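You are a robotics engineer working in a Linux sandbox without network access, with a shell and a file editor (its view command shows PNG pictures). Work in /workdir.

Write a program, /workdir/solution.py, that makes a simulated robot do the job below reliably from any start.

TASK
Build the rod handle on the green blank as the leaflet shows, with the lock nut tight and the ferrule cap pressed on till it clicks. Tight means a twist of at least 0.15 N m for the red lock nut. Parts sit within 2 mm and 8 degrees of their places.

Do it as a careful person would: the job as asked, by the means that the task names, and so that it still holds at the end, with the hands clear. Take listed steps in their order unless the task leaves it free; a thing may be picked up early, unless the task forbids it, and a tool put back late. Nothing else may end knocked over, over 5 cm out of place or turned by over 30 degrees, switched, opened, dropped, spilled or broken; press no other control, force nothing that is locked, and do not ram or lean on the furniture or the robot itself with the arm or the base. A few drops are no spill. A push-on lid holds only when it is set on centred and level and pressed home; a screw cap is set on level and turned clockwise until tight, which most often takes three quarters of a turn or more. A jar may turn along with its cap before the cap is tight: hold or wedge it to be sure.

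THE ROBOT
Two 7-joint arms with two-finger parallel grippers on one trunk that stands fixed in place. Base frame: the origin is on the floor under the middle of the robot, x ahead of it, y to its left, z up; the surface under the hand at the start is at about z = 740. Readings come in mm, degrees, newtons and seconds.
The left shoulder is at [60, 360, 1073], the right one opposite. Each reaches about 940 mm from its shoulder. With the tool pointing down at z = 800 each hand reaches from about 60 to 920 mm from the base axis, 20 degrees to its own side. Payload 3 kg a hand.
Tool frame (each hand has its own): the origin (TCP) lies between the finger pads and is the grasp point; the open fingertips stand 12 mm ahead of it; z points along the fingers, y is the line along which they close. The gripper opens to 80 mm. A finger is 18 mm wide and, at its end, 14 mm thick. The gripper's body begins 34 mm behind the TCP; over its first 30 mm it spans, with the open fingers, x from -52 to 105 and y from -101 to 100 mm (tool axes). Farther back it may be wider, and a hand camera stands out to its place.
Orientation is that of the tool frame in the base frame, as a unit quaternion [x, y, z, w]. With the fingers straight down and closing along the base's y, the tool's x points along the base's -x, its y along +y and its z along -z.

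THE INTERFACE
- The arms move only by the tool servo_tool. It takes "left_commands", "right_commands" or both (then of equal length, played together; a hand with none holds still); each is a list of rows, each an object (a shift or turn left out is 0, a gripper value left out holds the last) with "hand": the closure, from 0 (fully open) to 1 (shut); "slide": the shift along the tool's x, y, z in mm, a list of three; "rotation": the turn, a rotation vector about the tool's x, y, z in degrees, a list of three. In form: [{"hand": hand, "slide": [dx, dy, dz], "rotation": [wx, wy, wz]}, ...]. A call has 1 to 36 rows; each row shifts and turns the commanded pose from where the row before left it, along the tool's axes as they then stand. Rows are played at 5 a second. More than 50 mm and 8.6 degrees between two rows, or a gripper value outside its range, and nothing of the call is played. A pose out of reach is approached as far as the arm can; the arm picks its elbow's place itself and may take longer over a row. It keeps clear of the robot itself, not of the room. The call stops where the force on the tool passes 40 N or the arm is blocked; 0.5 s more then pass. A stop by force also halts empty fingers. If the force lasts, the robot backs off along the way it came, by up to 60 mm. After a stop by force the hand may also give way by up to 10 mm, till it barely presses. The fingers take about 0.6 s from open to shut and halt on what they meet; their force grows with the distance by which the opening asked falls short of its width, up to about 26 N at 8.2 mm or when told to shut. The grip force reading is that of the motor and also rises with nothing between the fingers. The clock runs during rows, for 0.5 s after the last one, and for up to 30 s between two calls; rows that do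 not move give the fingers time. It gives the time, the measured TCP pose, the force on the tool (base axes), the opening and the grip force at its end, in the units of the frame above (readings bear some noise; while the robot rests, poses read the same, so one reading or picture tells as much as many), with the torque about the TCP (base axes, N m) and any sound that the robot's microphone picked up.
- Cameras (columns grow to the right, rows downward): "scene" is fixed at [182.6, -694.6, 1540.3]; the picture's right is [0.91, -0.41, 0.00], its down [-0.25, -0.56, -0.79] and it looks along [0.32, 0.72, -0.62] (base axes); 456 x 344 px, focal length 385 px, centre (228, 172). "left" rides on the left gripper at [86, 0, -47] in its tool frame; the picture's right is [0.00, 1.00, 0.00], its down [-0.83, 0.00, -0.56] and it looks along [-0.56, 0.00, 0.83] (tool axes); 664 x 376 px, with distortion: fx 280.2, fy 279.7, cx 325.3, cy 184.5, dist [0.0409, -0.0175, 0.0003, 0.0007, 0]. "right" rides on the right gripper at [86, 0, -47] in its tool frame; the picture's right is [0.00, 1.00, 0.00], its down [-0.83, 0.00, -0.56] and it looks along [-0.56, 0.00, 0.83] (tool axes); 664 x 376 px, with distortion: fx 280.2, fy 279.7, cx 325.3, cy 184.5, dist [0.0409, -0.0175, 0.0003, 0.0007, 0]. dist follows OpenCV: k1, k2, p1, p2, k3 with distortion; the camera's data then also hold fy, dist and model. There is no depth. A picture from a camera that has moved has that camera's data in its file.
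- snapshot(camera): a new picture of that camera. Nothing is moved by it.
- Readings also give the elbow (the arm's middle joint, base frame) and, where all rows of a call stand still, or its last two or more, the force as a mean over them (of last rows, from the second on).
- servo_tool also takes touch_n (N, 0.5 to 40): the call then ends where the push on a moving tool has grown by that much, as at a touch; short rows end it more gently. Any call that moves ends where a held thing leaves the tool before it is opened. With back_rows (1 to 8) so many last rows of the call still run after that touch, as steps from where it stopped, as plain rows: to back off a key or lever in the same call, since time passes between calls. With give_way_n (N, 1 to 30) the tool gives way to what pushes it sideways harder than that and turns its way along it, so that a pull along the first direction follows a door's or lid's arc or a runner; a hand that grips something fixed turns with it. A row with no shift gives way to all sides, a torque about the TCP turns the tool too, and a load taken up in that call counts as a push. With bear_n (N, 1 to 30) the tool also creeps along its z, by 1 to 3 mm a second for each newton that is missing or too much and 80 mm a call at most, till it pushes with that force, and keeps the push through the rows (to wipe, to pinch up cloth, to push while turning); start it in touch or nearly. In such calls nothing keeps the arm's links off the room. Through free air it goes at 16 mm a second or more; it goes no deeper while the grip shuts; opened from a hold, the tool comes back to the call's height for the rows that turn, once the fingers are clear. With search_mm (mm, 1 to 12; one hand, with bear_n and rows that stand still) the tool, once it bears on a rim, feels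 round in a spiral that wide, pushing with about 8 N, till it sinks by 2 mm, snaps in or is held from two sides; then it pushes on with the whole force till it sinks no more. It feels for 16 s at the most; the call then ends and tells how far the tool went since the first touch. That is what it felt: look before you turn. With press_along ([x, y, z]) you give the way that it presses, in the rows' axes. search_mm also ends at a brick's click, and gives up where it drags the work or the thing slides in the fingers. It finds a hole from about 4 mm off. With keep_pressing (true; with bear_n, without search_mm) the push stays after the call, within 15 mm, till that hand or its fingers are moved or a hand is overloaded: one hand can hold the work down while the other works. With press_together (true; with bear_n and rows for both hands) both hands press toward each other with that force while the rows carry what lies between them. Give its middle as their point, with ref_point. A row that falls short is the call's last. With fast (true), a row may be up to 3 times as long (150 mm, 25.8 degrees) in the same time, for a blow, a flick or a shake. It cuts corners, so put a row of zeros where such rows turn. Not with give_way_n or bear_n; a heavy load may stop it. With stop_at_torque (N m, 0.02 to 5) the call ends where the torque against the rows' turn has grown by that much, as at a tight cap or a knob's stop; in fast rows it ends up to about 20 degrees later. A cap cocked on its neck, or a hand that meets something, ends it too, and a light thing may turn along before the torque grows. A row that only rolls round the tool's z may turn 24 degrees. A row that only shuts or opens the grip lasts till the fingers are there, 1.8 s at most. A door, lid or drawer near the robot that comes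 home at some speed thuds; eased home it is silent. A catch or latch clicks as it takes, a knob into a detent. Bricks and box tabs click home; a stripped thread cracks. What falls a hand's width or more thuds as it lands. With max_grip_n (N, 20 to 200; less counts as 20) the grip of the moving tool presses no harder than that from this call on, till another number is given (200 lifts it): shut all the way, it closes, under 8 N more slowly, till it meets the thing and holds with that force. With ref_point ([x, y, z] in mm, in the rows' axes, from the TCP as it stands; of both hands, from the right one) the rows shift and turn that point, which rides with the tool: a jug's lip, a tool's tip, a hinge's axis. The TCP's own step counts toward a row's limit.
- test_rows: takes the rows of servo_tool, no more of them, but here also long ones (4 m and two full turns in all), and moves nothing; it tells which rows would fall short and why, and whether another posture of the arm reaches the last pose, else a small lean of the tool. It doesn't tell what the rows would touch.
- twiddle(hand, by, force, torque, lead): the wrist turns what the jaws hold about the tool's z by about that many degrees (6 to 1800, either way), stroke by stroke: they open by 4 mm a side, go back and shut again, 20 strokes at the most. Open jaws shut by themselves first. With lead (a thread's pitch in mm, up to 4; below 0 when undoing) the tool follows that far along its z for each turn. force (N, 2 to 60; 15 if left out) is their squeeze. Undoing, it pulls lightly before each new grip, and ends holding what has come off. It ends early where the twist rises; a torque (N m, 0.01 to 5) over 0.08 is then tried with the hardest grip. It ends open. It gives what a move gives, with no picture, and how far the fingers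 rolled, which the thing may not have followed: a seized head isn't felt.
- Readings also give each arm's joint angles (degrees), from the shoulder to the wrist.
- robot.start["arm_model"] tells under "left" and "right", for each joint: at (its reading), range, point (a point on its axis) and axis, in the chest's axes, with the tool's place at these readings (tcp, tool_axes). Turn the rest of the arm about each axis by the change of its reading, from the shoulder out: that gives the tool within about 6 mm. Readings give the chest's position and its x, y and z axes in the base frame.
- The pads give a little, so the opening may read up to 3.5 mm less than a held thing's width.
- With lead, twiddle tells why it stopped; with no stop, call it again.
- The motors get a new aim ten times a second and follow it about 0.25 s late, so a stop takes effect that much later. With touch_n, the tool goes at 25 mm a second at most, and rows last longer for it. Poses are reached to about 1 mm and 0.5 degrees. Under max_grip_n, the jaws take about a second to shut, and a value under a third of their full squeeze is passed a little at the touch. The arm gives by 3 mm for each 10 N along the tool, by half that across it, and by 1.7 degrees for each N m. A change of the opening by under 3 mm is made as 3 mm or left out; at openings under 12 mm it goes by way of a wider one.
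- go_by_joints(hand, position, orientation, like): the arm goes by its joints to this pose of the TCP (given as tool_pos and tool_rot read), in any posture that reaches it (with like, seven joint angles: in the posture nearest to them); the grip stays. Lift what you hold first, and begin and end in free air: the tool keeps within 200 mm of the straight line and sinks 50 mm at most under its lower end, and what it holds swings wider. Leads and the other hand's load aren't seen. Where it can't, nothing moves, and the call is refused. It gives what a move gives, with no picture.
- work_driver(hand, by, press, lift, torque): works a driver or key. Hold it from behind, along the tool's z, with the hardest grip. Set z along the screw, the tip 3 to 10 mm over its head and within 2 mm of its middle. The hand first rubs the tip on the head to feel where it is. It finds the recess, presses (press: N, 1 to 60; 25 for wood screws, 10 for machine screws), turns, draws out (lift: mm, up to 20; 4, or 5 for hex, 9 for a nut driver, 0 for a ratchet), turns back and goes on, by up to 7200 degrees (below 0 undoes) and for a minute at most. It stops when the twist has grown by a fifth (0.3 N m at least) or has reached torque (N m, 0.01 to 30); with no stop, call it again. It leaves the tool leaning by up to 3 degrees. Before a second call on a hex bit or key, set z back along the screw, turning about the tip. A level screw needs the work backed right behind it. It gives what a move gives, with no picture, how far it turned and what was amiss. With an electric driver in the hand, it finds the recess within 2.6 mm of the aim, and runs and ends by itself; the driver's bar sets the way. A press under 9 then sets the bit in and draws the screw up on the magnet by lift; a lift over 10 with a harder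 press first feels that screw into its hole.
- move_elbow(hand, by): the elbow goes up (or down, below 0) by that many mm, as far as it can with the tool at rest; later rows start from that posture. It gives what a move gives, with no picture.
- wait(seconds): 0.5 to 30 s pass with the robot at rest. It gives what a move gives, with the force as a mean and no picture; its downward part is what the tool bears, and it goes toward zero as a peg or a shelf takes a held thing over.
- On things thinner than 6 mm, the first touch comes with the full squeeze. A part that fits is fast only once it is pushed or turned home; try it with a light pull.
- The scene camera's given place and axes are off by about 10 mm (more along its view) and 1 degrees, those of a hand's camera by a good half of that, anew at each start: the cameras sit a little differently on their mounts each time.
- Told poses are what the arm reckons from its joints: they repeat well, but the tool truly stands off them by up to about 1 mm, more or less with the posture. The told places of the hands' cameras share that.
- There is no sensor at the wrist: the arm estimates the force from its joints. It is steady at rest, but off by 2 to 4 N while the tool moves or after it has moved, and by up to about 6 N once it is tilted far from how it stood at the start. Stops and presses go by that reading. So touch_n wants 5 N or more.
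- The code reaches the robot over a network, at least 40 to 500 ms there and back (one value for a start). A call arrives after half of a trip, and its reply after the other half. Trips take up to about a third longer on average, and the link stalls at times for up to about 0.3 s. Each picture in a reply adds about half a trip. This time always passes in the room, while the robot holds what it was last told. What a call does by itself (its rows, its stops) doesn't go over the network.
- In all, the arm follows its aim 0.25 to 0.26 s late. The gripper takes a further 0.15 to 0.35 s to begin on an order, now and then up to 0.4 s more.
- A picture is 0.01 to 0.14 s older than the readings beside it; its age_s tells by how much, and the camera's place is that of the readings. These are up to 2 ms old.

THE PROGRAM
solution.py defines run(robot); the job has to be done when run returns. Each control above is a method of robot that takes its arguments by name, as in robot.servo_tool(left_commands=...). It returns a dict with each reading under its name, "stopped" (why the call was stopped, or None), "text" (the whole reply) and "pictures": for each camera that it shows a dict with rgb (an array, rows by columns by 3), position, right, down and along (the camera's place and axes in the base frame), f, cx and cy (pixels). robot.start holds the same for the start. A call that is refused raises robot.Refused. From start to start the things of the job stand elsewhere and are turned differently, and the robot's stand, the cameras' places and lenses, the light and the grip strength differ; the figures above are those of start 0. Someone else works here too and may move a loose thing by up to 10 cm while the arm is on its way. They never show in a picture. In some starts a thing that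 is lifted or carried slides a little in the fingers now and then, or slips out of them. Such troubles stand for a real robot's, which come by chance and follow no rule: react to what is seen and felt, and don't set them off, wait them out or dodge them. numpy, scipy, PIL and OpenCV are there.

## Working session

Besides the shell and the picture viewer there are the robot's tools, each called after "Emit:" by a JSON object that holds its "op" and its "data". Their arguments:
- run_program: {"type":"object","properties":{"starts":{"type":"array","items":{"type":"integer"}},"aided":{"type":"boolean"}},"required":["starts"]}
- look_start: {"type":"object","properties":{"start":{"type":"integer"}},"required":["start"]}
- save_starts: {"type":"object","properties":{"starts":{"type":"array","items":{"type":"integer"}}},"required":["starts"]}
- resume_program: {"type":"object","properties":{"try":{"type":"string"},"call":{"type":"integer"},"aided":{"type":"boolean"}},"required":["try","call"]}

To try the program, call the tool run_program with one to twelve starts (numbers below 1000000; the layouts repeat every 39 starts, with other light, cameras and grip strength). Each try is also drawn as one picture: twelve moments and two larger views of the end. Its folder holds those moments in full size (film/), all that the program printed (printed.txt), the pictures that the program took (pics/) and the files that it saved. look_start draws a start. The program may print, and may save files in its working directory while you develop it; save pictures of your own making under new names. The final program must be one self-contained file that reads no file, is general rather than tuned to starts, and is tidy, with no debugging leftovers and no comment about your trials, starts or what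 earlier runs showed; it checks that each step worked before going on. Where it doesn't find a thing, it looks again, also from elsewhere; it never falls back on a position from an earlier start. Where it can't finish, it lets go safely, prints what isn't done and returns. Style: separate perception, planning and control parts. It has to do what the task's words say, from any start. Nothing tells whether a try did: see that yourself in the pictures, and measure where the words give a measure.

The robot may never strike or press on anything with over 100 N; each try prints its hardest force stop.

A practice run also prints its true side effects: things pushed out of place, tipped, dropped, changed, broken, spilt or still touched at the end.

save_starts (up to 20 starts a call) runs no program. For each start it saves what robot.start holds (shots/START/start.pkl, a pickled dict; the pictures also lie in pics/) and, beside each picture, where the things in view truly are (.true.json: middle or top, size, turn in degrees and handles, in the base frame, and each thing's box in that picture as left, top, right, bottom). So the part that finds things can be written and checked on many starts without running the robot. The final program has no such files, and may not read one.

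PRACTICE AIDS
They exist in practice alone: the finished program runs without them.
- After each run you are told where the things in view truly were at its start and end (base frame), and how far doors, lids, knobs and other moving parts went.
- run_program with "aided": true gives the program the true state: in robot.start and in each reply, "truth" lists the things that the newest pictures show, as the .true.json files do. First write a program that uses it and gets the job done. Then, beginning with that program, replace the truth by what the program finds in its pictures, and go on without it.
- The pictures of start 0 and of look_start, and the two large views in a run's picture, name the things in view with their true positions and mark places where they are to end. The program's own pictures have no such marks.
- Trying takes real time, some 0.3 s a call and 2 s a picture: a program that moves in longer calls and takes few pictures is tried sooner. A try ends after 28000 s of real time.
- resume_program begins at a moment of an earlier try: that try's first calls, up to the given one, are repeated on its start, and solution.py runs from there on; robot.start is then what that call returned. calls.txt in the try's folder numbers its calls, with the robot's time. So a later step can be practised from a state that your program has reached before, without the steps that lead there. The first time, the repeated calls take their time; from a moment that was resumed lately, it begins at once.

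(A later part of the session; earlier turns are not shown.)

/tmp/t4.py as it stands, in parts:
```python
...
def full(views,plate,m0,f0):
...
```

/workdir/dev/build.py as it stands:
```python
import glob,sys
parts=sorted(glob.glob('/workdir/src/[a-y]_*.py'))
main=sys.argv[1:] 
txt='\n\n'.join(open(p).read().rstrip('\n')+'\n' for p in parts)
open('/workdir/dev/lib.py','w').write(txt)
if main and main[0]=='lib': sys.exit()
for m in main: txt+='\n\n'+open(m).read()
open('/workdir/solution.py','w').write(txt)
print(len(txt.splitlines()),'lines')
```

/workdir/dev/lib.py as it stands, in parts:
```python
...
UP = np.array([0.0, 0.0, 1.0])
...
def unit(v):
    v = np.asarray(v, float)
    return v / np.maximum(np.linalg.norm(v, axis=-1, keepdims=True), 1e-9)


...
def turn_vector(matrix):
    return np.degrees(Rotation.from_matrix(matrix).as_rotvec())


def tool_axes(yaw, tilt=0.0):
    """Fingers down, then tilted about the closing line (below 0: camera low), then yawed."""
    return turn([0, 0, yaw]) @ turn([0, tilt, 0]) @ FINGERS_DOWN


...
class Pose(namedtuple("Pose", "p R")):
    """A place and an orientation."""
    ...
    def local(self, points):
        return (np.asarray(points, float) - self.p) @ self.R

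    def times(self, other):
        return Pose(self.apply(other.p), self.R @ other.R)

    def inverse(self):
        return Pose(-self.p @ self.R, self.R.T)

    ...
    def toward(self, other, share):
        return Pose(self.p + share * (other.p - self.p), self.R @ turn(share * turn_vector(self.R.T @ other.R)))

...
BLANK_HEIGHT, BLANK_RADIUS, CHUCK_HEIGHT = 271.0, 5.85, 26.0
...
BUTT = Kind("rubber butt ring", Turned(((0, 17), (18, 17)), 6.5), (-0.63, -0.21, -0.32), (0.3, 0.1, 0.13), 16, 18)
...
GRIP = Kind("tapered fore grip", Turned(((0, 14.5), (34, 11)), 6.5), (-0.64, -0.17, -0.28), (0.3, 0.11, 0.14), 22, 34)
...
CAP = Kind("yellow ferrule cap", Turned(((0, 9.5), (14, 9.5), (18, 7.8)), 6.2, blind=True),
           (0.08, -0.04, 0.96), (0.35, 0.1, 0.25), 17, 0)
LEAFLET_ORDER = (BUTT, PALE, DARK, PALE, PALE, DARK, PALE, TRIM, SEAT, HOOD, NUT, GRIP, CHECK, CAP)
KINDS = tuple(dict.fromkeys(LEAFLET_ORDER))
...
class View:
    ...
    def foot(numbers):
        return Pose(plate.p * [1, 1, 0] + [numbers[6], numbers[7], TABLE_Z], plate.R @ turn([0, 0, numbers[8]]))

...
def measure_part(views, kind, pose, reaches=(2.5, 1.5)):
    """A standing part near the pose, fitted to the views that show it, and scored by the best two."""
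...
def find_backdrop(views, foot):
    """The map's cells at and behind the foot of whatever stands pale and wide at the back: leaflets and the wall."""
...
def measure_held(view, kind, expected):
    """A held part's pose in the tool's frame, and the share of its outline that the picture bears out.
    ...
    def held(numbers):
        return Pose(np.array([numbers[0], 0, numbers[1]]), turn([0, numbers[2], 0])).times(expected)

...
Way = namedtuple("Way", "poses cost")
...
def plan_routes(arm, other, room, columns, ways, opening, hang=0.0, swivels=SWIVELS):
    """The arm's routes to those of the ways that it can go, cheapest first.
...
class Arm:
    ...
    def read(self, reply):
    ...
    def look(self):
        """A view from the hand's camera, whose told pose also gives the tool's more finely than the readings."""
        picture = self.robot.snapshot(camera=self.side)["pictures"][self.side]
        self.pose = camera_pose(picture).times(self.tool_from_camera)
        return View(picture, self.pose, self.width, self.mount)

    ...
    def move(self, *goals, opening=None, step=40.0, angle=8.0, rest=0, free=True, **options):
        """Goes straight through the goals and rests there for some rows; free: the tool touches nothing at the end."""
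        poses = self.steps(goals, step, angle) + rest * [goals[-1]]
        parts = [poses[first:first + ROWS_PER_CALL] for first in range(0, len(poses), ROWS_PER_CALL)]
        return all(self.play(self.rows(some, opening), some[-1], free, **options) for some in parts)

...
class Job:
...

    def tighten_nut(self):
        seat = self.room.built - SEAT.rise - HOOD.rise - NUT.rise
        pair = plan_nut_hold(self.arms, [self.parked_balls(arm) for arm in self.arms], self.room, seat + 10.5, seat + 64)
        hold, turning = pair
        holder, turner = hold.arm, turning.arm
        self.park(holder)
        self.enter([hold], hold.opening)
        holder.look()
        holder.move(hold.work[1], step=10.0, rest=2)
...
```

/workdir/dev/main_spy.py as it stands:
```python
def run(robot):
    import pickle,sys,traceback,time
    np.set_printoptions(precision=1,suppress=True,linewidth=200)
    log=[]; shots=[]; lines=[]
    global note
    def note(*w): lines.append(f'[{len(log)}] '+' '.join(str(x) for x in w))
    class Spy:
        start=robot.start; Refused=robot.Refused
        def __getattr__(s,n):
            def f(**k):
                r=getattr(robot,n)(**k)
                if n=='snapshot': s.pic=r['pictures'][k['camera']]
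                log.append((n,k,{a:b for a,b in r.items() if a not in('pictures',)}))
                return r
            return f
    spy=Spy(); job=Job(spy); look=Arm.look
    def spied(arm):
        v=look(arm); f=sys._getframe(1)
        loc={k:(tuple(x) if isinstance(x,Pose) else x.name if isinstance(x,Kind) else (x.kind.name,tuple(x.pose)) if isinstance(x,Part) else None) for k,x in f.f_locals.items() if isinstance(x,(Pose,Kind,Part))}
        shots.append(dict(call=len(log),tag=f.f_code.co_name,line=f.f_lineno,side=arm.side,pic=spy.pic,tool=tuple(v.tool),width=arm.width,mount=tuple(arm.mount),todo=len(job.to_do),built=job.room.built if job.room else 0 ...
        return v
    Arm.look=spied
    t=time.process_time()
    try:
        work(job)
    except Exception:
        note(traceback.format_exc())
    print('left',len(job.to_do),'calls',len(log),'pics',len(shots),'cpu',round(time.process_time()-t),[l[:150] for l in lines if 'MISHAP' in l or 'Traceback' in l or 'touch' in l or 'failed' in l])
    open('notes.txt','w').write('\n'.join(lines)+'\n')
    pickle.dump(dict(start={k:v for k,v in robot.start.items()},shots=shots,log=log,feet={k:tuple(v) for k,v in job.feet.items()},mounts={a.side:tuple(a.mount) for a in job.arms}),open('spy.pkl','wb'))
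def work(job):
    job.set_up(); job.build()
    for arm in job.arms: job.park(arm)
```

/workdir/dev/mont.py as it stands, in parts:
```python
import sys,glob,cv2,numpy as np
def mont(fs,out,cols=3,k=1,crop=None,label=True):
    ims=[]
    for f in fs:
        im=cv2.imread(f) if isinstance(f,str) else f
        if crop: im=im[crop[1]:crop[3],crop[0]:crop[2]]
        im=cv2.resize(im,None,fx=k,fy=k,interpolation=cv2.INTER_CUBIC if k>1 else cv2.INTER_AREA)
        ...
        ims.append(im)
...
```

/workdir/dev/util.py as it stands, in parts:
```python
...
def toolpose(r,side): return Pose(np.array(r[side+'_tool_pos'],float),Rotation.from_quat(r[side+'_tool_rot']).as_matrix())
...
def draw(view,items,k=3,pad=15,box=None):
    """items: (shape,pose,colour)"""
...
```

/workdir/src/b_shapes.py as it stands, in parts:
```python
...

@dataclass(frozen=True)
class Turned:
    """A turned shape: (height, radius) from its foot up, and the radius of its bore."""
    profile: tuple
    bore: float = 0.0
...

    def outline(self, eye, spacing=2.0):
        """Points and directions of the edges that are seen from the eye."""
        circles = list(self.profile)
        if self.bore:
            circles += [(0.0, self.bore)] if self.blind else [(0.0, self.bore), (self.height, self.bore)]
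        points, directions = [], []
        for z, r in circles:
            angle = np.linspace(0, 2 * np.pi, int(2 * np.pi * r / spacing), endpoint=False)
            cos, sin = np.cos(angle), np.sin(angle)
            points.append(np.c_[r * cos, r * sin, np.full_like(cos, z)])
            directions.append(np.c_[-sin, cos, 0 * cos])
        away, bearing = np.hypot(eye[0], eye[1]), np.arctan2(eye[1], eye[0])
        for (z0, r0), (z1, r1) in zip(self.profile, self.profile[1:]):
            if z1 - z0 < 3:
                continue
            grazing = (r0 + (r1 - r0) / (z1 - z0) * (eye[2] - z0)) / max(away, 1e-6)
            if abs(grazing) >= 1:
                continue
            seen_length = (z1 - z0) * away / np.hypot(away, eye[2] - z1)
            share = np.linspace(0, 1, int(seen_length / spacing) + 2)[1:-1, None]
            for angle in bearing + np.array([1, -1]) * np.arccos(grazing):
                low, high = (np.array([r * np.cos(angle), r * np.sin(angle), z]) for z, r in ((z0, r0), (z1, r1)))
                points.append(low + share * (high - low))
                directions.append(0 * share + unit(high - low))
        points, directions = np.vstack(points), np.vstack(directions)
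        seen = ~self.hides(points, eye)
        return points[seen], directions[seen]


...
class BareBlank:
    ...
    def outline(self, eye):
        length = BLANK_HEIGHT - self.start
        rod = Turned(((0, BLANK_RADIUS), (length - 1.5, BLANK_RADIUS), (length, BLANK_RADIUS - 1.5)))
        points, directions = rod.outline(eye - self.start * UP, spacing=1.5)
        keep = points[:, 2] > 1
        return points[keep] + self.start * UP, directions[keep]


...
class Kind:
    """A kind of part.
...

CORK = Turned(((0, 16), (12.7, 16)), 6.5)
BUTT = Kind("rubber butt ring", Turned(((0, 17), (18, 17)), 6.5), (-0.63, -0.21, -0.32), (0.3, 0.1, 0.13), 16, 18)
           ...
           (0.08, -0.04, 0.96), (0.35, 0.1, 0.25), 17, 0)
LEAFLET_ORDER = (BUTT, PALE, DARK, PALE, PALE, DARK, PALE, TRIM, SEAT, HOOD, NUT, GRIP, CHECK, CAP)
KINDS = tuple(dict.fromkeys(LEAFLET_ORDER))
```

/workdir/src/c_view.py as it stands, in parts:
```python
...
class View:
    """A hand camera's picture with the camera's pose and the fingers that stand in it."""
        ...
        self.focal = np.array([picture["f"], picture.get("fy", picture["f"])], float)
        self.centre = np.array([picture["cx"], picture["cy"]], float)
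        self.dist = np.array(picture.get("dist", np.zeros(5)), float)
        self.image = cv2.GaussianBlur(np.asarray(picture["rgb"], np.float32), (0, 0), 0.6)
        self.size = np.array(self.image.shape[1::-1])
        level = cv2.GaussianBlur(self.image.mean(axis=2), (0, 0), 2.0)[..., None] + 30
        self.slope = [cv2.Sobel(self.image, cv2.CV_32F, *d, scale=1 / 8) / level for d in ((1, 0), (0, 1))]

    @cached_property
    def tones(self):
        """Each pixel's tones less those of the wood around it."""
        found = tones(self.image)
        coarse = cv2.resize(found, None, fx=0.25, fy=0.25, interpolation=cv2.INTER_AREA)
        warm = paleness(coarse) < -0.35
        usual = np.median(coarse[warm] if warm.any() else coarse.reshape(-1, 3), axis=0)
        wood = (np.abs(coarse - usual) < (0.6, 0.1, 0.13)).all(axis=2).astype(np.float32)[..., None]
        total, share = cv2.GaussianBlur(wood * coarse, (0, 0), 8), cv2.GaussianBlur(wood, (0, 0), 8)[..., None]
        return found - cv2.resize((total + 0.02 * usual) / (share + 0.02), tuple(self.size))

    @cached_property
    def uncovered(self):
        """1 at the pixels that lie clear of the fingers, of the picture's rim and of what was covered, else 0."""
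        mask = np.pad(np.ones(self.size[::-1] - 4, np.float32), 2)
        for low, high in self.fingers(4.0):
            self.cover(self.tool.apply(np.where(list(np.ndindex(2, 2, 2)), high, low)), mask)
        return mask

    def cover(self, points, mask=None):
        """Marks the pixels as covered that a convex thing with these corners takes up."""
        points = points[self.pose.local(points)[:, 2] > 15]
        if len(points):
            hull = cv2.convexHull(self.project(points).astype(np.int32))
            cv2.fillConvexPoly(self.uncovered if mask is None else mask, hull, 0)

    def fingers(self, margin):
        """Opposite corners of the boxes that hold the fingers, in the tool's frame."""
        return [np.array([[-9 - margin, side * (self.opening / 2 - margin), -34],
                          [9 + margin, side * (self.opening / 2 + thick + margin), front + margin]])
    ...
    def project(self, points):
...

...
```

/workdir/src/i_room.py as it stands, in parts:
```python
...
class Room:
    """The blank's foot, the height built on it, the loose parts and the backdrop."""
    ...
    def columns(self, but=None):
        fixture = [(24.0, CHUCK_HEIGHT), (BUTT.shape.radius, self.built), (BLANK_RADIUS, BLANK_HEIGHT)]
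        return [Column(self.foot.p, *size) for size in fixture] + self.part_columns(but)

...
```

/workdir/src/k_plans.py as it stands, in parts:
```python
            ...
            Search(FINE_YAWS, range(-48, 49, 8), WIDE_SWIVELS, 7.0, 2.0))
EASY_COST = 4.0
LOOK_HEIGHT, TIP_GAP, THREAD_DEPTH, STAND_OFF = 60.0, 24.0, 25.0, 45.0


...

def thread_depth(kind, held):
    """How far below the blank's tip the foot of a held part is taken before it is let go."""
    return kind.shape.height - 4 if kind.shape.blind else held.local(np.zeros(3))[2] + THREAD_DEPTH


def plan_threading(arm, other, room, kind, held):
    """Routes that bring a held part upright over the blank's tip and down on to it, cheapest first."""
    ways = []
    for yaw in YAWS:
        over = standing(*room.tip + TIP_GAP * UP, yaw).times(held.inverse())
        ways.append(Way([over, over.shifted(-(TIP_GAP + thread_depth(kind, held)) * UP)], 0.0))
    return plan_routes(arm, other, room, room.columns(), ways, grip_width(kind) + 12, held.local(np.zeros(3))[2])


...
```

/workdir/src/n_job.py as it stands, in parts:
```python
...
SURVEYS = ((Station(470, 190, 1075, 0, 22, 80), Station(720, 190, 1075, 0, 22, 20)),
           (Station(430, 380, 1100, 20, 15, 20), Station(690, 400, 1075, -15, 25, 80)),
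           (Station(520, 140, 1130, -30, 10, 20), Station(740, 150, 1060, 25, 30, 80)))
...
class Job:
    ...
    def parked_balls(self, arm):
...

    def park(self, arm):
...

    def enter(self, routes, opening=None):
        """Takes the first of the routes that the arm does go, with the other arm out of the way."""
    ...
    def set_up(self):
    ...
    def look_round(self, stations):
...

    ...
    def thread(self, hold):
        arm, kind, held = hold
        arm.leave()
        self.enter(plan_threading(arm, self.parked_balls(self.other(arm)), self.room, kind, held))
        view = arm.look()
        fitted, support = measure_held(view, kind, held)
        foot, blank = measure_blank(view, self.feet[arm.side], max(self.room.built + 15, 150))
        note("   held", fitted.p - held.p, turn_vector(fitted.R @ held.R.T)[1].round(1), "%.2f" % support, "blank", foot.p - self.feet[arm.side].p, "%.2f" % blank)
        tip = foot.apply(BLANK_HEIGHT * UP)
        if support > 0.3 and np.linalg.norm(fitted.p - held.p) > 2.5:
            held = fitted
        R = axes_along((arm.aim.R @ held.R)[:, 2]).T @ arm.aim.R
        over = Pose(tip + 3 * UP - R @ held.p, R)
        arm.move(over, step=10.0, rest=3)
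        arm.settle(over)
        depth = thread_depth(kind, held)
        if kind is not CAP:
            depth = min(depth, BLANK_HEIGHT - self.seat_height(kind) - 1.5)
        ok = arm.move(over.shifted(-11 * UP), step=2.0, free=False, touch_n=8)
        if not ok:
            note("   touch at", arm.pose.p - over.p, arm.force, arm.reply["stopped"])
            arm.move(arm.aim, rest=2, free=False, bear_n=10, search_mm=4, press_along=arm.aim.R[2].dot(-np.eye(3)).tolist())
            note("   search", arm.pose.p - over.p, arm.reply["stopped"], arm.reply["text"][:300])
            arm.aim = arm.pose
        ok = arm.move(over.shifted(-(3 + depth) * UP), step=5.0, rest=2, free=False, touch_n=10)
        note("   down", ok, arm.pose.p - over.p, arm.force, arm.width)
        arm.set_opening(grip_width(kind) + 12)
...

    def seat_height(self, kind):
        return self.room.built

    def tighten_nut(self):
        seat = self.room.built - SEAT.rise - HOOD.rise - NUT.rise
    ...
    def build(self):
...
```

```bash
cd /workdir; cat >> dev/util.py <<'E'
def load(run):
    d=glob.glob(f'/workdir/runs/{run:03d}_start*' if isinstance(run,int) else run)[0]
    D=pickle.load(open(d+'/spy.pkl','rb')); D['dir']=d
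    return D
def shotview(D,s):
    v=View(s['pic'],Pose(*s['tool']),s['width'],Pose(*D['mounts'][s['side']])); v.side=s['side']; v.rgb=s['pic']['rgb']; return v
BYNAME={k.name:k for k in KINDS}
E
cat > /tmp/a.py <<'E'
from util import *
D=load(16); n=0; done=set()
for s in D['shots']:
    if s['tag']=='thread' and 'fitted' not in s['loc']:
        k=BYNAME[s['loc']['kind']]
        if k in done: continue
        done.add(k)
        v=shotview(D,s); held=Pose(*s['loc']['held']); c=v.project(v.tool.p)
        cv2.imwrite(f'/tmp/h{n:02d}.png',draw(v,[(k.shape,v.tool.times(held),(0,255,0))],k=2.6,box=(int(c[0])-75,200,int(c[0])+75,376))); n+=1
for i in (99,100,101,102,103,104):
    n_,k,r=D['log'][i]; print(i,n_,r.get('time_s'),[(t['centre']) for t in r.get('truth',[]) if t['name'].startswith('pale')])
E
rm -f /tmp/h??.png; dev/py /tmp/a.py; python3 dev/mont.py /tmp/h??.png -c 5 -k 1
```

```text
99 servo_tool 170.8 [[451.0, 101.0, 746.0], [702.0, -81.0, 746.0], [615.0, 20.0, 790.0], [615.0, 20.0, 816.0]]
100 snapshot None [[451.0, 101.0, 746.0], [702.0, -81.0, 746.0], [615.0, 20.0, 790.0], [615.0, 20.0, 816.0]]
101 servo_tool 172.2 [[390.0, 29.0, 746.0], [702.0, -81.0, 746.0], [615.0, 20.0, 790.0], [615.0, 20.0, 816.0]]
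102 servo_tool 173.9 [[390.0, 29.0, 746.0], [702.0, -81.0, 746.0], [615.0, 20.0, 790.0], [615.0, 20.0, 816.0]]
103 servo_tool 176.7 [[390.0, 29.0, 746.0], [702.0, -81.0, 746.0], [615.0, 20.0, 790.0], [615.0, 20.0, 816.0]]
104 servo_tool 178.2 [[390.0, 29.0, 746.0], [702.0, -81.0, 746.0], [615.0, 20.0, 790.0], [615.0, 20.0, 816.0]]
```

View /tmp/m.png

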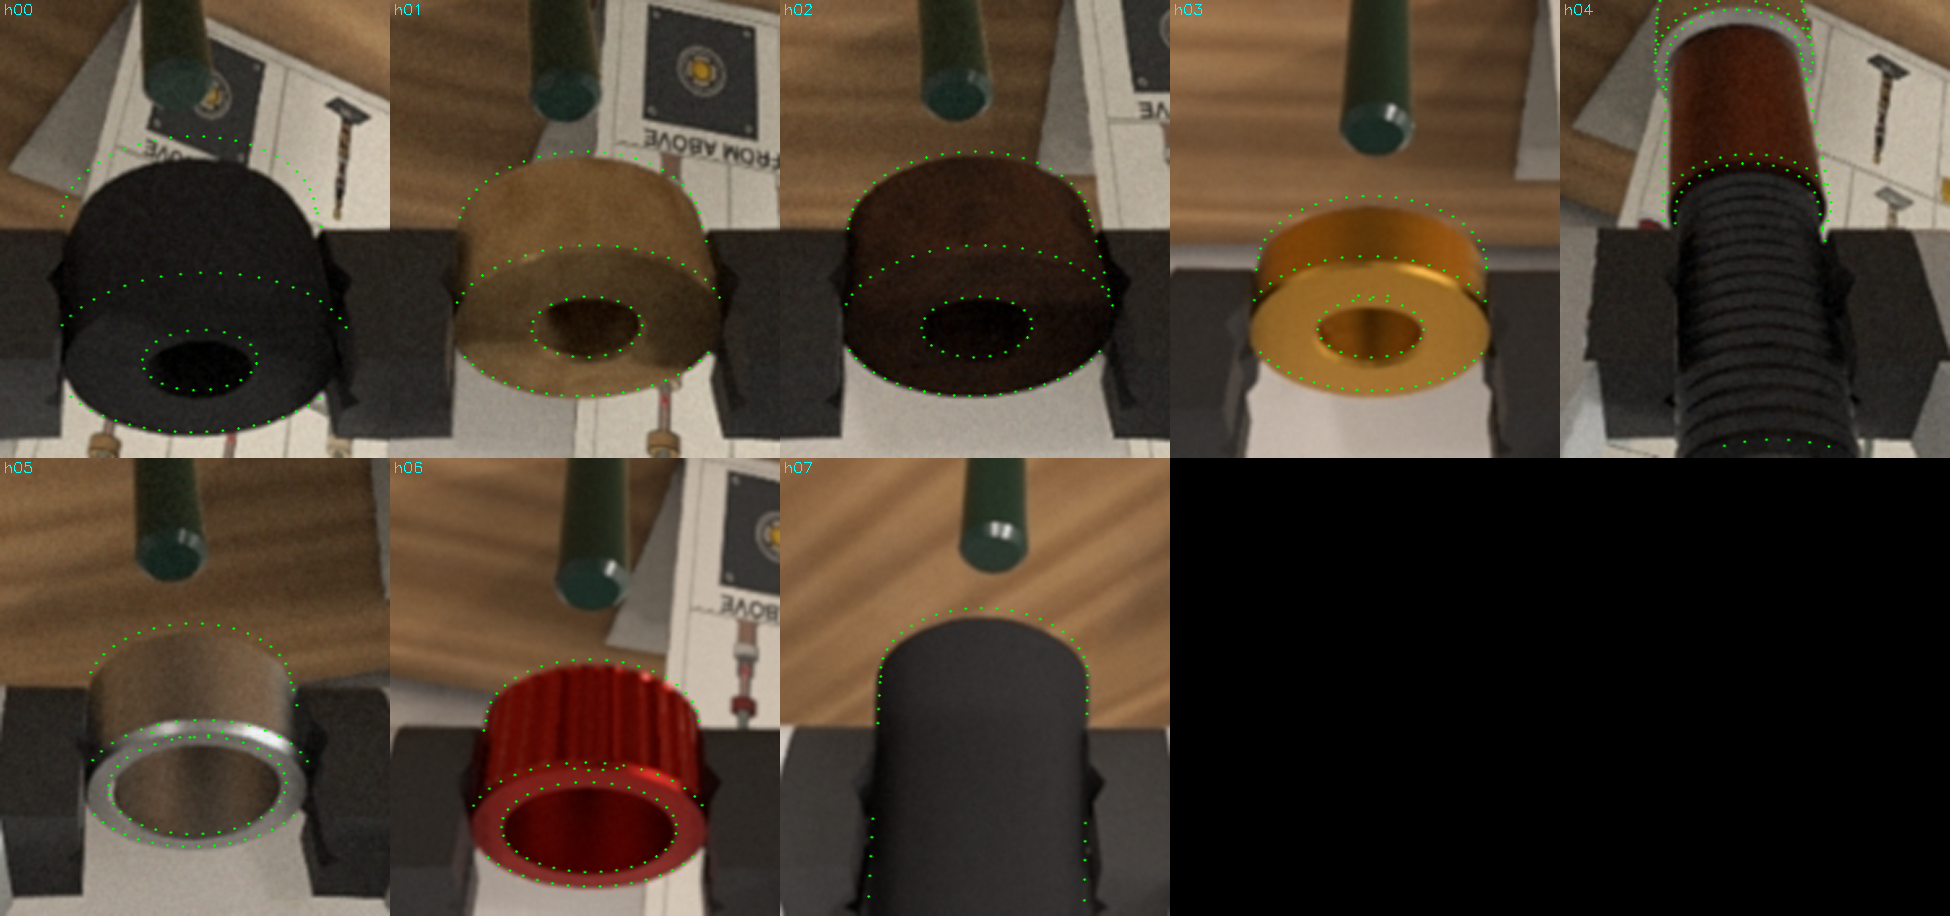

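```bash
cd /workdir
cat > /tmp/a.py <<'E'
from util import *
D=load(16); n=0
S=[s for s in D['shots'] if s['tag']=='tighten_nut']
for s in (S[0],S[1],S[-1]):
    v=shotview(D,s); foot=Pose(*D['feet'][s['side']])
    d=unit((foot.p-v.pose.p)*[1,1,0]); e=np.cross(d,UP)
    k=5; zs=np.arange(260,10,-1/k); us=np.arange(-25,25,1/k)
    pts=foot.p+zs[:,None,None]*UP+us[None,:,None]*e
    im=cv2.remap(v.rgb,v.project(pts).astype(np.float32),None,cv2.INTER_CUBIC)[:,:,::-1].copy()
    im=(255*(im/255.)**0.6).astype(np.uint8)
    for z in range(10,260,10): cv2.line(im,(0,(260-z)*k),(12,(260-z)*k),(255,0,0)); cv2.putText(im,str(z),(14,(260-z)*k+4),0,0.35,(255,0,0))
    cv2.imwrite(f'/tmp/h{n:02d}.png',im); n+=1; print(v.pose.p-foot.p)
E
rm -f /tmp/h??.png; dev/py /tmp/a.py; python3 dev/mont.py /tmp/h??.png -c 5 -k 1
```

```text
[-14.62  99.62  58.58]
[ 71.42 -75.74 116.96]
[ 44.6  -40.73 117.22]
```

View /tmp/m.png

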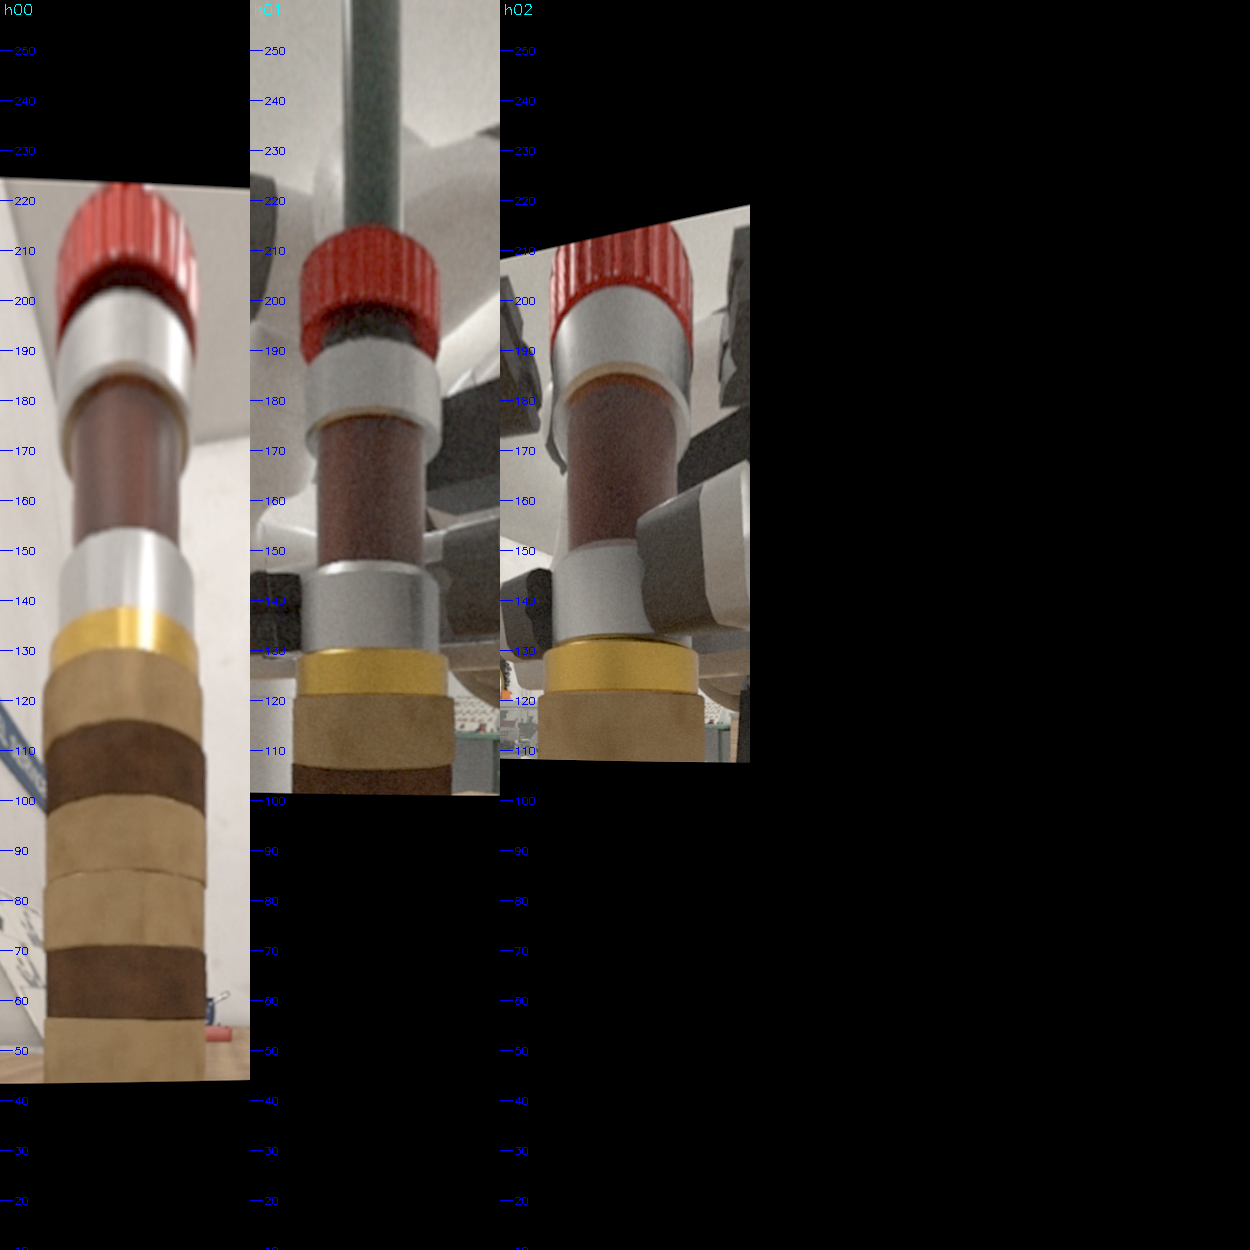

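```bash
cd /workdir; python3 - <<'E'
p='src/k_plans.py'; t=open(p).read()
old=t[t.index("def thread_depth"):t.index("def plan_threading")]
t=t.replace(old,'''def thread_depth(room, kind, held):
    """How far below the blank's tip the foot of a held part is taken before it is let go."""
    if kind.shape.blind:
        return CAP_DEPTH - 2
    return min(held.local(np.zeros(3))[2] + THREAD_DEPTH, BLANK_HEIGHT - room.built - 2)


''').replace("thread_depth(kind, held)) * UP","thread_depth(room, kind, held)) * UP").replace("EASY_COST = 4.0\n","EASY_COST = 4.0\nCAP_DEPTH = 11.0\n")
open(p,'w').write(t)
p='src/i_room.py'; t=open(p).read()
t=t.replace("""        fixture = [(24.0, CHUCK_HEIGHT), (BUTT.shape.radius, self.built), (BLANK_RADIUS, BLANK_HEIGHT)]
""","""        fixture = [(24.0, CHUCK_HEIGHT), (BUTT.shape.radius, min(self.built, 130)), (GRIP.shape.radius, self.built),
                   (BLANK_RADIUS, BLANK_HEIGHT)]
""")
open(p,'w').write(t)
p='src/n_job.py'; t=open(p).read()
t=t.replace("""        depth = thread_depth(kind, held)
        if kind is not CAP:
            depth = min(depth, BLANK_HEIGHT - self.seat_height(kind) - 1.5)
""","""        depth = thread_depth(self.room, kind, held)
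""").replace("""    def seat_height(self, kind):
        return self.room.built

""","").replace("np.linalg.norm(fitted.p - held.p) > 2.5","np.linalg.norm(fitted.p - held.p) > 7")
open(p,'w').write(t)
p='dev/main_spy.py'; t=open(p).read()
t=t[:t.index("def work(job):")]
t=t.replace("    class Spy:\n        start=robot.start;","""    saved=pickle.load(open(RESUME,'rb')) if globals().get('RESUME') else None
    class Spy:
        start=saved['start'] if saved else robot.start;""")
t=t.replace("    def spied(arm):","""    if saved:
        r=robot.wait(seconds=0.5)
        for a in job.arms: a.read(r); a.aim=a.pose; a.mount=Pose(*saved['mounts'][a.side]); job.feet[a.side]=Pose(*saved['feet'][a.side])
    job.saved=saved
    def spied(arm):""").replace("start={k:v for k,v in robot.start.items()}","start=dict(spy.start)")
t+='''def restore(job,done):
    foot=job.feet['left'].toward(job.feet['right'],0.5)
    vs=[View(s['pic'],Pose(*s['tool']),s['width'],Pose(*job.saved['mounts'][s['side']])) for s in job.saved['shots'][:4]]
    job.room=Room(foot,find_backdrop(vs,foot))
    for k in LEAFLET_ORDER[:done]: job.room.built+=k.rise
    job.to_do=list(LEAFLET_ORDER[done:])
'''
open(p,'w').write(t)
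E
cat > dev/w_full.py <<'E'
def work(job):
    job.set_up(); job.build()
    for arm in job.arms: job.park(arm)
E
cat > dev/w_x.py <<'E'
RESUME='/workdir/runs/016_start0/spy.pkl'
def work(job):
    restore(job,12)
    job.look_round(SURVEYS[0]); job.build()
    for arm in job.arms: job.park(arm)
    arm=job.arms[1]; R=tool_axes(80,-56); cam=Pose(np.zeros(3),R).times(arm.tool_from_camera.inverse()).times(arm.mount)
    d=unit(cam.R[:,2]*[1,1,0])
    poses=[Pose(job.room.foot.p+h*UP-112*d-cam.p,R) for h in (268,240,215,185,155,128,90,45)]
    r=plan_routes(arm,job.parked_balls(job.arms[0]),job.room,job.room.columns(),[Way([poses[0],poses[-1]],0)],80.)
    job.enter(r,80.)
    for p in poses:
        arm.move(p,rest=6); arm.look()
    job.park(arm)
E
python3 dev/build.py dev/main_spy.py dev/w_x.py; sed -n 340,345p runs/016_start0/calls.txt; tail -3 runs/016_start0/calls.txt
```

```text
1457 lines
340 678.5 s servo_tool
341 678.5 s snapshot
342 688.8 s servo_tool
343 691.1 s go_by_joints
344 693.8 s servo_tool
345 693.9 s snapshot
371 751.7 s servo_tool
372 753.3 s go_by_joints
373 754.6 s go_by_joints
```

Emit:
{"op": "resume_program", "data": {"try": "016_start0", "call": 373, "aided": true}}

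```text
start 0: the program ran to its end; ended at 863 s after 73 calls; force stops 0; side effects: none; picture: runs/017_start0/film.png
truly, at the start (base frame, mm): rubber butt ring middle [424.0, -51.0, 749.0], turned -91.0 degrees; pale cork ring middle [451.0, 101.0, 746.0], turned 86.0 degrees; dark cork ring middle [563.0, 177.0, 746.0], turned 121.0 degrees; pale cork ring middle [702.0, -81.0, 746.0], turned 82.0 degrees; pale cork ring middle [510.0, 88.0, 746.0], turned 62.0 degrees; dark cork ring middle [670.0, 249.0, 746.0], turned 157.0 degrees; pale cork ring middle [502.0, 164.0, 746.0], turned 72.0 degrees; gold trim ring middle [592.0, 252.0, 744.0], turned 75.0 degrees; reel seat middle [619.0, -104.0, 777.0], turned 100.0 degrees; sliding hood middle [607.0, -332.0, 747.0], turned 135.0 degrees; tapered fore grip middle [708.0, 162.0, 757.0], turned -8.0 degrees; winding check middle [463.0, -126.0, 744.0], turned -70.0 degrees; red lock nut middle [354.0, -178.0, 746.0], turned 3.0 degrees; yellow ferrule cap middle [567.0, -70.0, 749.0], turned 73.0 degrees
truly, at the end (base frame, mm): rubber butt ring middle [615.0, 20.0, 775.0], turned -179.0 degrees; pale cork ring middle [615.0, 20.0, 828.0], turned 127.0 degrees; dark cork ring middle [615.0, 20.0, 803.0], turned 119.0 degrees; pale cork ring middle [615.0, 20.0, 853.0], turned 133.0 degrees; pale cork ring middle [615.0, 20.0, 790.0], turned 47.0 degrees; dark cork ring middle [615.0, 20.0, 841.0], turned 127.0 degrees; pale cork ring middle [615.0, 20.0, 815.0], turned 41.0 degrees; gold trim ring middle [615.0, 20.0, 864.0], turned 107.0 degrees; reel seat middle [615.0, 20.0, 905.0], turned 90.0 degrees; sliding hood middle [615.0, 20.0, 916.0], turned 39.0 degrees;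 tapered fore grip middle [615.0, 20.0, 959.0], turned -10.0 degrees; red lock nut middle [615.0, 20.0, 929.0], turned 9.0 degrees; yellow ferrule cap middle [615.0, 20.0, 1008.0], turned 57.0 degrees
left 0 calls 72 pics 20 cpu 2 ['[36]    touch at [ 0.7  0.6 -5.8] [2.5 1.  1.8] stopped in row 6 (right hand): the force on the tool changed by as much as was asked; the commanded po']
```

```bash
cd /workdir; grep -v '^left_\|^l$' runs/017_start0/notes.txt | cut -c1-250; cat > /tmp/a.py <<'E'
from util import *
D=load(17); n=0
S=[s for s in D['shots'] if s['tag']=='work']
for s in S:
    v=shotview(D,s); foot=Pose(*D['feet'][s['side']])
    d=unit((foot.p-v.pose.p)*[1,1,0]); e=np.cross(d,UP); h=round(v.pose.p[2]-740)
    k=9; zs=np.arange(h+28,h-28,-1/k); us=np.arange(-25,25,1/k)
    pts=foot.p+zs[:,None,None]*UP+us[None,:,None]*e
    im=cv2.remap(v.rgb,v.project(pts).astype(np.float32),None,cv2.INTER_CUBIC)[:,:,::-1].copy()
    im=(255*(im/255.)**0.7).astype(np.uint8)
    for z in range(h-28,h+28):
        y=(h+28-z)*k; cv2.line(im,(0,y),(14 if z%5==0 else 6,y),(255,0,0))
        if z%5==0: cv2.putText(im,str(z),(16,y+4),0,0.4,(255,0,0))
    for u in range(-20,21): cv2.line(im,((u+25)*k,56*k),((u+25)*k,56*k-(14 if u%5==0 else 6)),(0,0,255))
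    cv2.imwrite(f'/tmp/h{n:02d}.png',im); n+=1; print(v.pose.p-foot.p)
E
rm -f /tmp/h??.png; dev/py /tmp/a.py; python3 dev/mont.py /tmp/h??.png -c 4 -k 1
```

```text
[7] parts 2 of 2 []
[10] winding check right cost 0.4 seen [-1.4  0.7  0. ] 0.50
[13]    grip [0.1 0.7 0. ] 21.2
[17]    held [-0.6  0.   0.4] 1.0 0.63 blank [-0.2 -0.   0. ] 0.56
[20]    down True [  0.5   0.4 -35.5] [3.3 2.6 3.6] 21.2
[21]    heard None
[27] yellow ferrule cap right cost 0.2 seen [-0.4  1.1  0. ] 0.47
[30]    grip [ 0.8 -0.1  0.1] 18.0
[34]    held [-0.7  0.   0.4] 0.5 0.64 blank [-0.2  0.1  0. ] 0.64
[36]    touch at [ 0.7  0.6 -5.8] [2.5 1.  1.8] stopped in row 6 (right hand): the force on the tool changed by as much as was asked; the commanded pose now lies on the row's line, as far along as the tool got
[37]    search [  1.4   1.9 -14.6] stopped in row 3 (right hand): it sank and bears again, or is held from two sides; the commanded pose is now the measured one time_s: 817.2
left
[38]    down True [  1.4   1.  -12.1] [ 4.3  2.6 -0.7] 18.0
[39]    heard None
[47] press 14 [ 614.5   19.7 1029.6] [-1.3 -3.2 13.4] None None
[48] press 22 [ 614.5   19.6 1028.7] [-1.9 -3.5 21.7] snap None
[ -19.45 -111.31  268.96]
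[ -19.76 -110.68  239.23]
[ -18.46 -109.77  214.78]
[ -19.16 -110.17  185.18]
[ -18.87 -110.36  155.31]
[ -18.26 -110.35  128.85]
[ -19.26 -110.15   90.35]
[ -18.66 -110.45   45.35]
```

View /tmp/m.png

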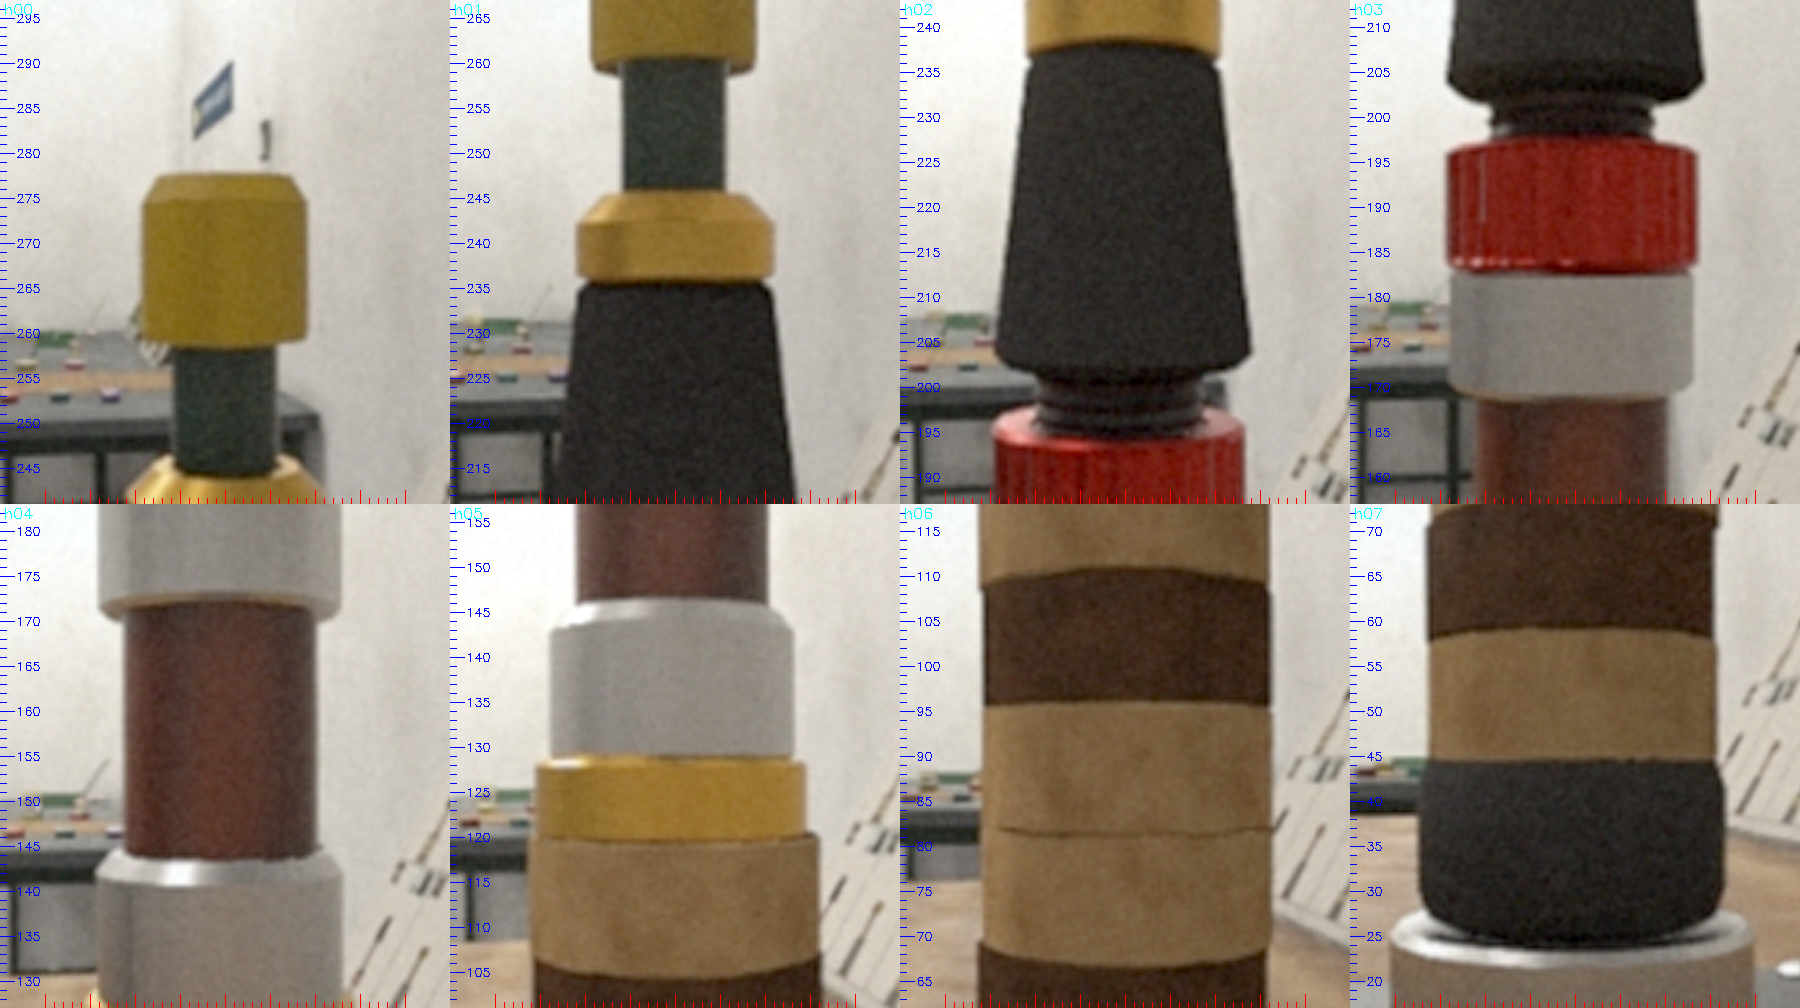

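```bash
cd /workdir; python3 - <<'E'
p='src/b_shapes.py'; t=open(p).read()
old=t[t.index("    def outline(self, eye, spacing=2.0):"):t.index("        away, bearing = ")]
t=t.replace(old,'''    @cached_property
    def rims(self):
        """The points and directions of the circles where two faces meet, those faces' normals, and if it shows."""
        corners = np.array([(0.0, self.bore), *self.profile, (self.height, 0.0 if self.blind else self.bore)])
        after = unit(np.roll(corners, -1, axis=0) - corners)
        rims = []
        for (z, r), first, second in zip(corners, np.roll(after, 1, axis=0), after):
            angle = np.linspace(0, 2 * np.pi, int(2 * np.pi * r / OUTLINE_SPACING), endpoint=False)[:, None]
            out = np.cos(angle) * [1, 0, 0] + np.sin(angle) * [0, 1, 0]
            beside_wider = ((np.linalg.norm(corners - (z, r), axis=1) < 1.7) & (corners[:, 1] > r)).any()
            shows = first @ second < 0.78 and not beside_wider
            rims.append((r * out + z * UP, np.cross(UP, out), first[0] * out - first[1] * UP,
                         second[0] * out - second[1] * UP, np.full(len(angle), shows)))
        return [np.concatenate(values) for values in zip(*rims)]

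    def outline(self, eye):
        """Points and directions of the edges that are seen from the eye."""
        points, directions, first, second, shows = self.rims
        first, second = (((eye - points) * normals).sum(axis=1) > 0 for normals in (first, second))
        edge = (first != second) | (first & shows)
        points, directions = [points[edge]], [directions[edge]]
''').replace("if z1 - z0 < 3:","if z1 - z0 < 2.5:").replace("int(seen_length / spacing)","int(seen_length / OUTLINE_SPACING)")
t=t.replace('''

@dataclass(frozen=True)
class Turned:''','''
OUTLINE_SPACING = 1.6


@dataclass(frozen=True)
class Turned:''').replace("rod.outline(eye - self.start * UP, spacing=1.5)","rod.outline(eye - self.start * UP)")
old=t[t.index("CORK = Turned"):t.index("LEAFLET_ORDER =")]
t=t.replace(old,'''def ring(radius, height, bevel, bore=6.3):
    return Turned(((0, radius - bevel), (bevel, radius), (height - bevel, radius), (height, radius - bevel)), bore)


BUTT = Kind("rubber butt ring", Turned(((0, 13.5), (1.5, 15.6), (4.5, 17), (14, 17), (18, 15.7)), 6.3),
            (-0.63, -0.21, -0.32), (0.3, 0.1, 0.13), hold=16, rise=18)
PALE = Kind("pale cork ring", ring(16, 12.7, 0.3), (0.23, -0.03, 0.07), (0.17, 0.07, 0.12), hold=14.5, rise=12.7)
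DARK = Kind("dark cork ring", PALE.shape, (-0.63, 0.11, -0.06), (0.3, 0.1, 0.12), hold=14.5, rise=12.7)
TRIM = Kind("gold trim ring", ring(15, 8, 0.8), (0, 0.04, 0.54), (0.45, 0.12, 0.2), hold=14.5, rise=8, shiny=True)
SEAT = Kind("reel seat", Turned(((0, 13), (0.5, 13.5), (14.5, 13.5), (16, 12), (16.01, 10.8), (42, 10.8), (42.01, 9.5),
                                 (73, 9.5), (74, 8.7)), 6.3),
            (-0.5, -0.15, -0.25), (0.45, 0.12, 0.15), hold=60, rise=42, shiny=True)
HOOD = Kind("sliding hood", ring(13.5, 13, 1.0, bore=10.0), (0.3, -0.19, -0.27), (0.45, 0.1, 0.15),
            hold=14.5, rise=13, shiny=True)
NUT = Kind("red lock nut", ring(14, 13, 0.7, bore=10.0), (-0.6, 0.85, -0.05), (0.6, 0.35, 0.22), hold=14.5, rise=19)
GRIP = Kind("tapered fore grip", Turned(((0, 12.8), (2, 14.5), (32.5, 11), (34, 10)), 6.3),
            (-0.64, -0.17, -0.28), (0.3, 0.11, 0.14), hold=22, rise=34)
CHECK = Kind("winding check", Turned(((0, 10.4), (0.6, 11), (5.5, 11), (9, 7.7)), 6.3),
             (-0.2, 0.07, 0.45), (0.5, 0.13, 0.24), hold=14.5, rise=9)
CAP = Kind("yellow ferrule cap", Turned(((0, 9), (0.5, 9.4), (15, 9.4), (18, 7.5)), 6.1, blind=True),
           (0.08, -0.04, 0.96), (0.35, 0.1, 0.25), hold=17, rise=0)
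''')
open(p,'w').write(t)
E
python3 dev/build.py lib
cat > /tmp/a.py <<'E'
from util import *
n=0; done=set()
for run in (16,17):
  D=load(run); last=None
  for s in D['shots']:
    if s['tag']=='pick_up': last=s
    if s['tag']=='thread' and 'fitted' not in s['loc']:
        k=BYNAME[s['loc']['kind']]
        v=shotview(D,s); held=Pose(*s['loc']['held']); c=v.project(v.tool.p)
        v0=shotview(D,last); p0=Pose(*last['loc']['part'][1]); seen=measure_part([v0],k,p0,(8.,4.,2.5,1.5))
        r=[l for l in D['log'][last['call']:] if l[1].get('max_grip_n')][0][2]; g=toolpose(r,s['side'])
        held=g.inverse().times(seen.pose); held=Pose(held.p*[1,0,1],held.R)
        f,sup=measure_held(v,k,held)
        print(NK[k.name],'%.2f'%seen.score,f.p-held.p,turn_vector(f.R@held.R.T)[1].round(1),'%.2f'%sup)
        if k in done: continue
        done.add(k)
        cv2.imwrite(f'/tmp/h{n:02d}.png',draw(v,[(k.shape,v.tool.times(held),(0,255,0))],k=2.6,box=(int(c[0])-75,200,int(c[0])+75,376)))
        cv2.imwrite(f'/tmp/h{n+10:02d}.png',draw(v0,[(k.shape,seen.pose,(0,255,0))],k=4 if k is not SEAT else 2.5,pad=10)); n+=1
E
rm -f /tmp/h??.png; dev/py /tmp/a.py; python3 dev/mont.py /tmp/h??.png -c 5 -k 0.95
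```

```text
butt 0.64 [ 0.04  0.   -0.92] -0.4 0.54
pale 0.78 [-0.28  0.   -0.22] -0.3 0.60
dark 0.80 [-0.45  0.   -0.35] -0.4 0.70
pale 0.77 [-0.62  0.   -0.32] -0.5 0.60
pale 0.78 [-0.16  0.   -0.51] -1.0 0.55
dark 0.81 [-0.75  0.   -0.82] -0.4 0.64
pale 0.68 [ 0.4   0.   -1.02] 1.1 0.58
trim 0.75 [ 0.92  0.   -1.47] -0.4 0.57
seat 0.65 [ 0.47  0.   -1.29] -0.7 0.66
hood 0.78 [ 1.32  0.   -0.98] -0.4 0.57
nut 0.68 [ 1.08  0.   -1.1 ] -0.1 0.82
grip 0.71 [ 0.71  0.   -1.34] -2.0 0.71
check 0.49 [-0.34  0.   -0.39] -1.3 0.57
cap 0.53 [-0.03  0.   -0.52] 0.0 0.83
```

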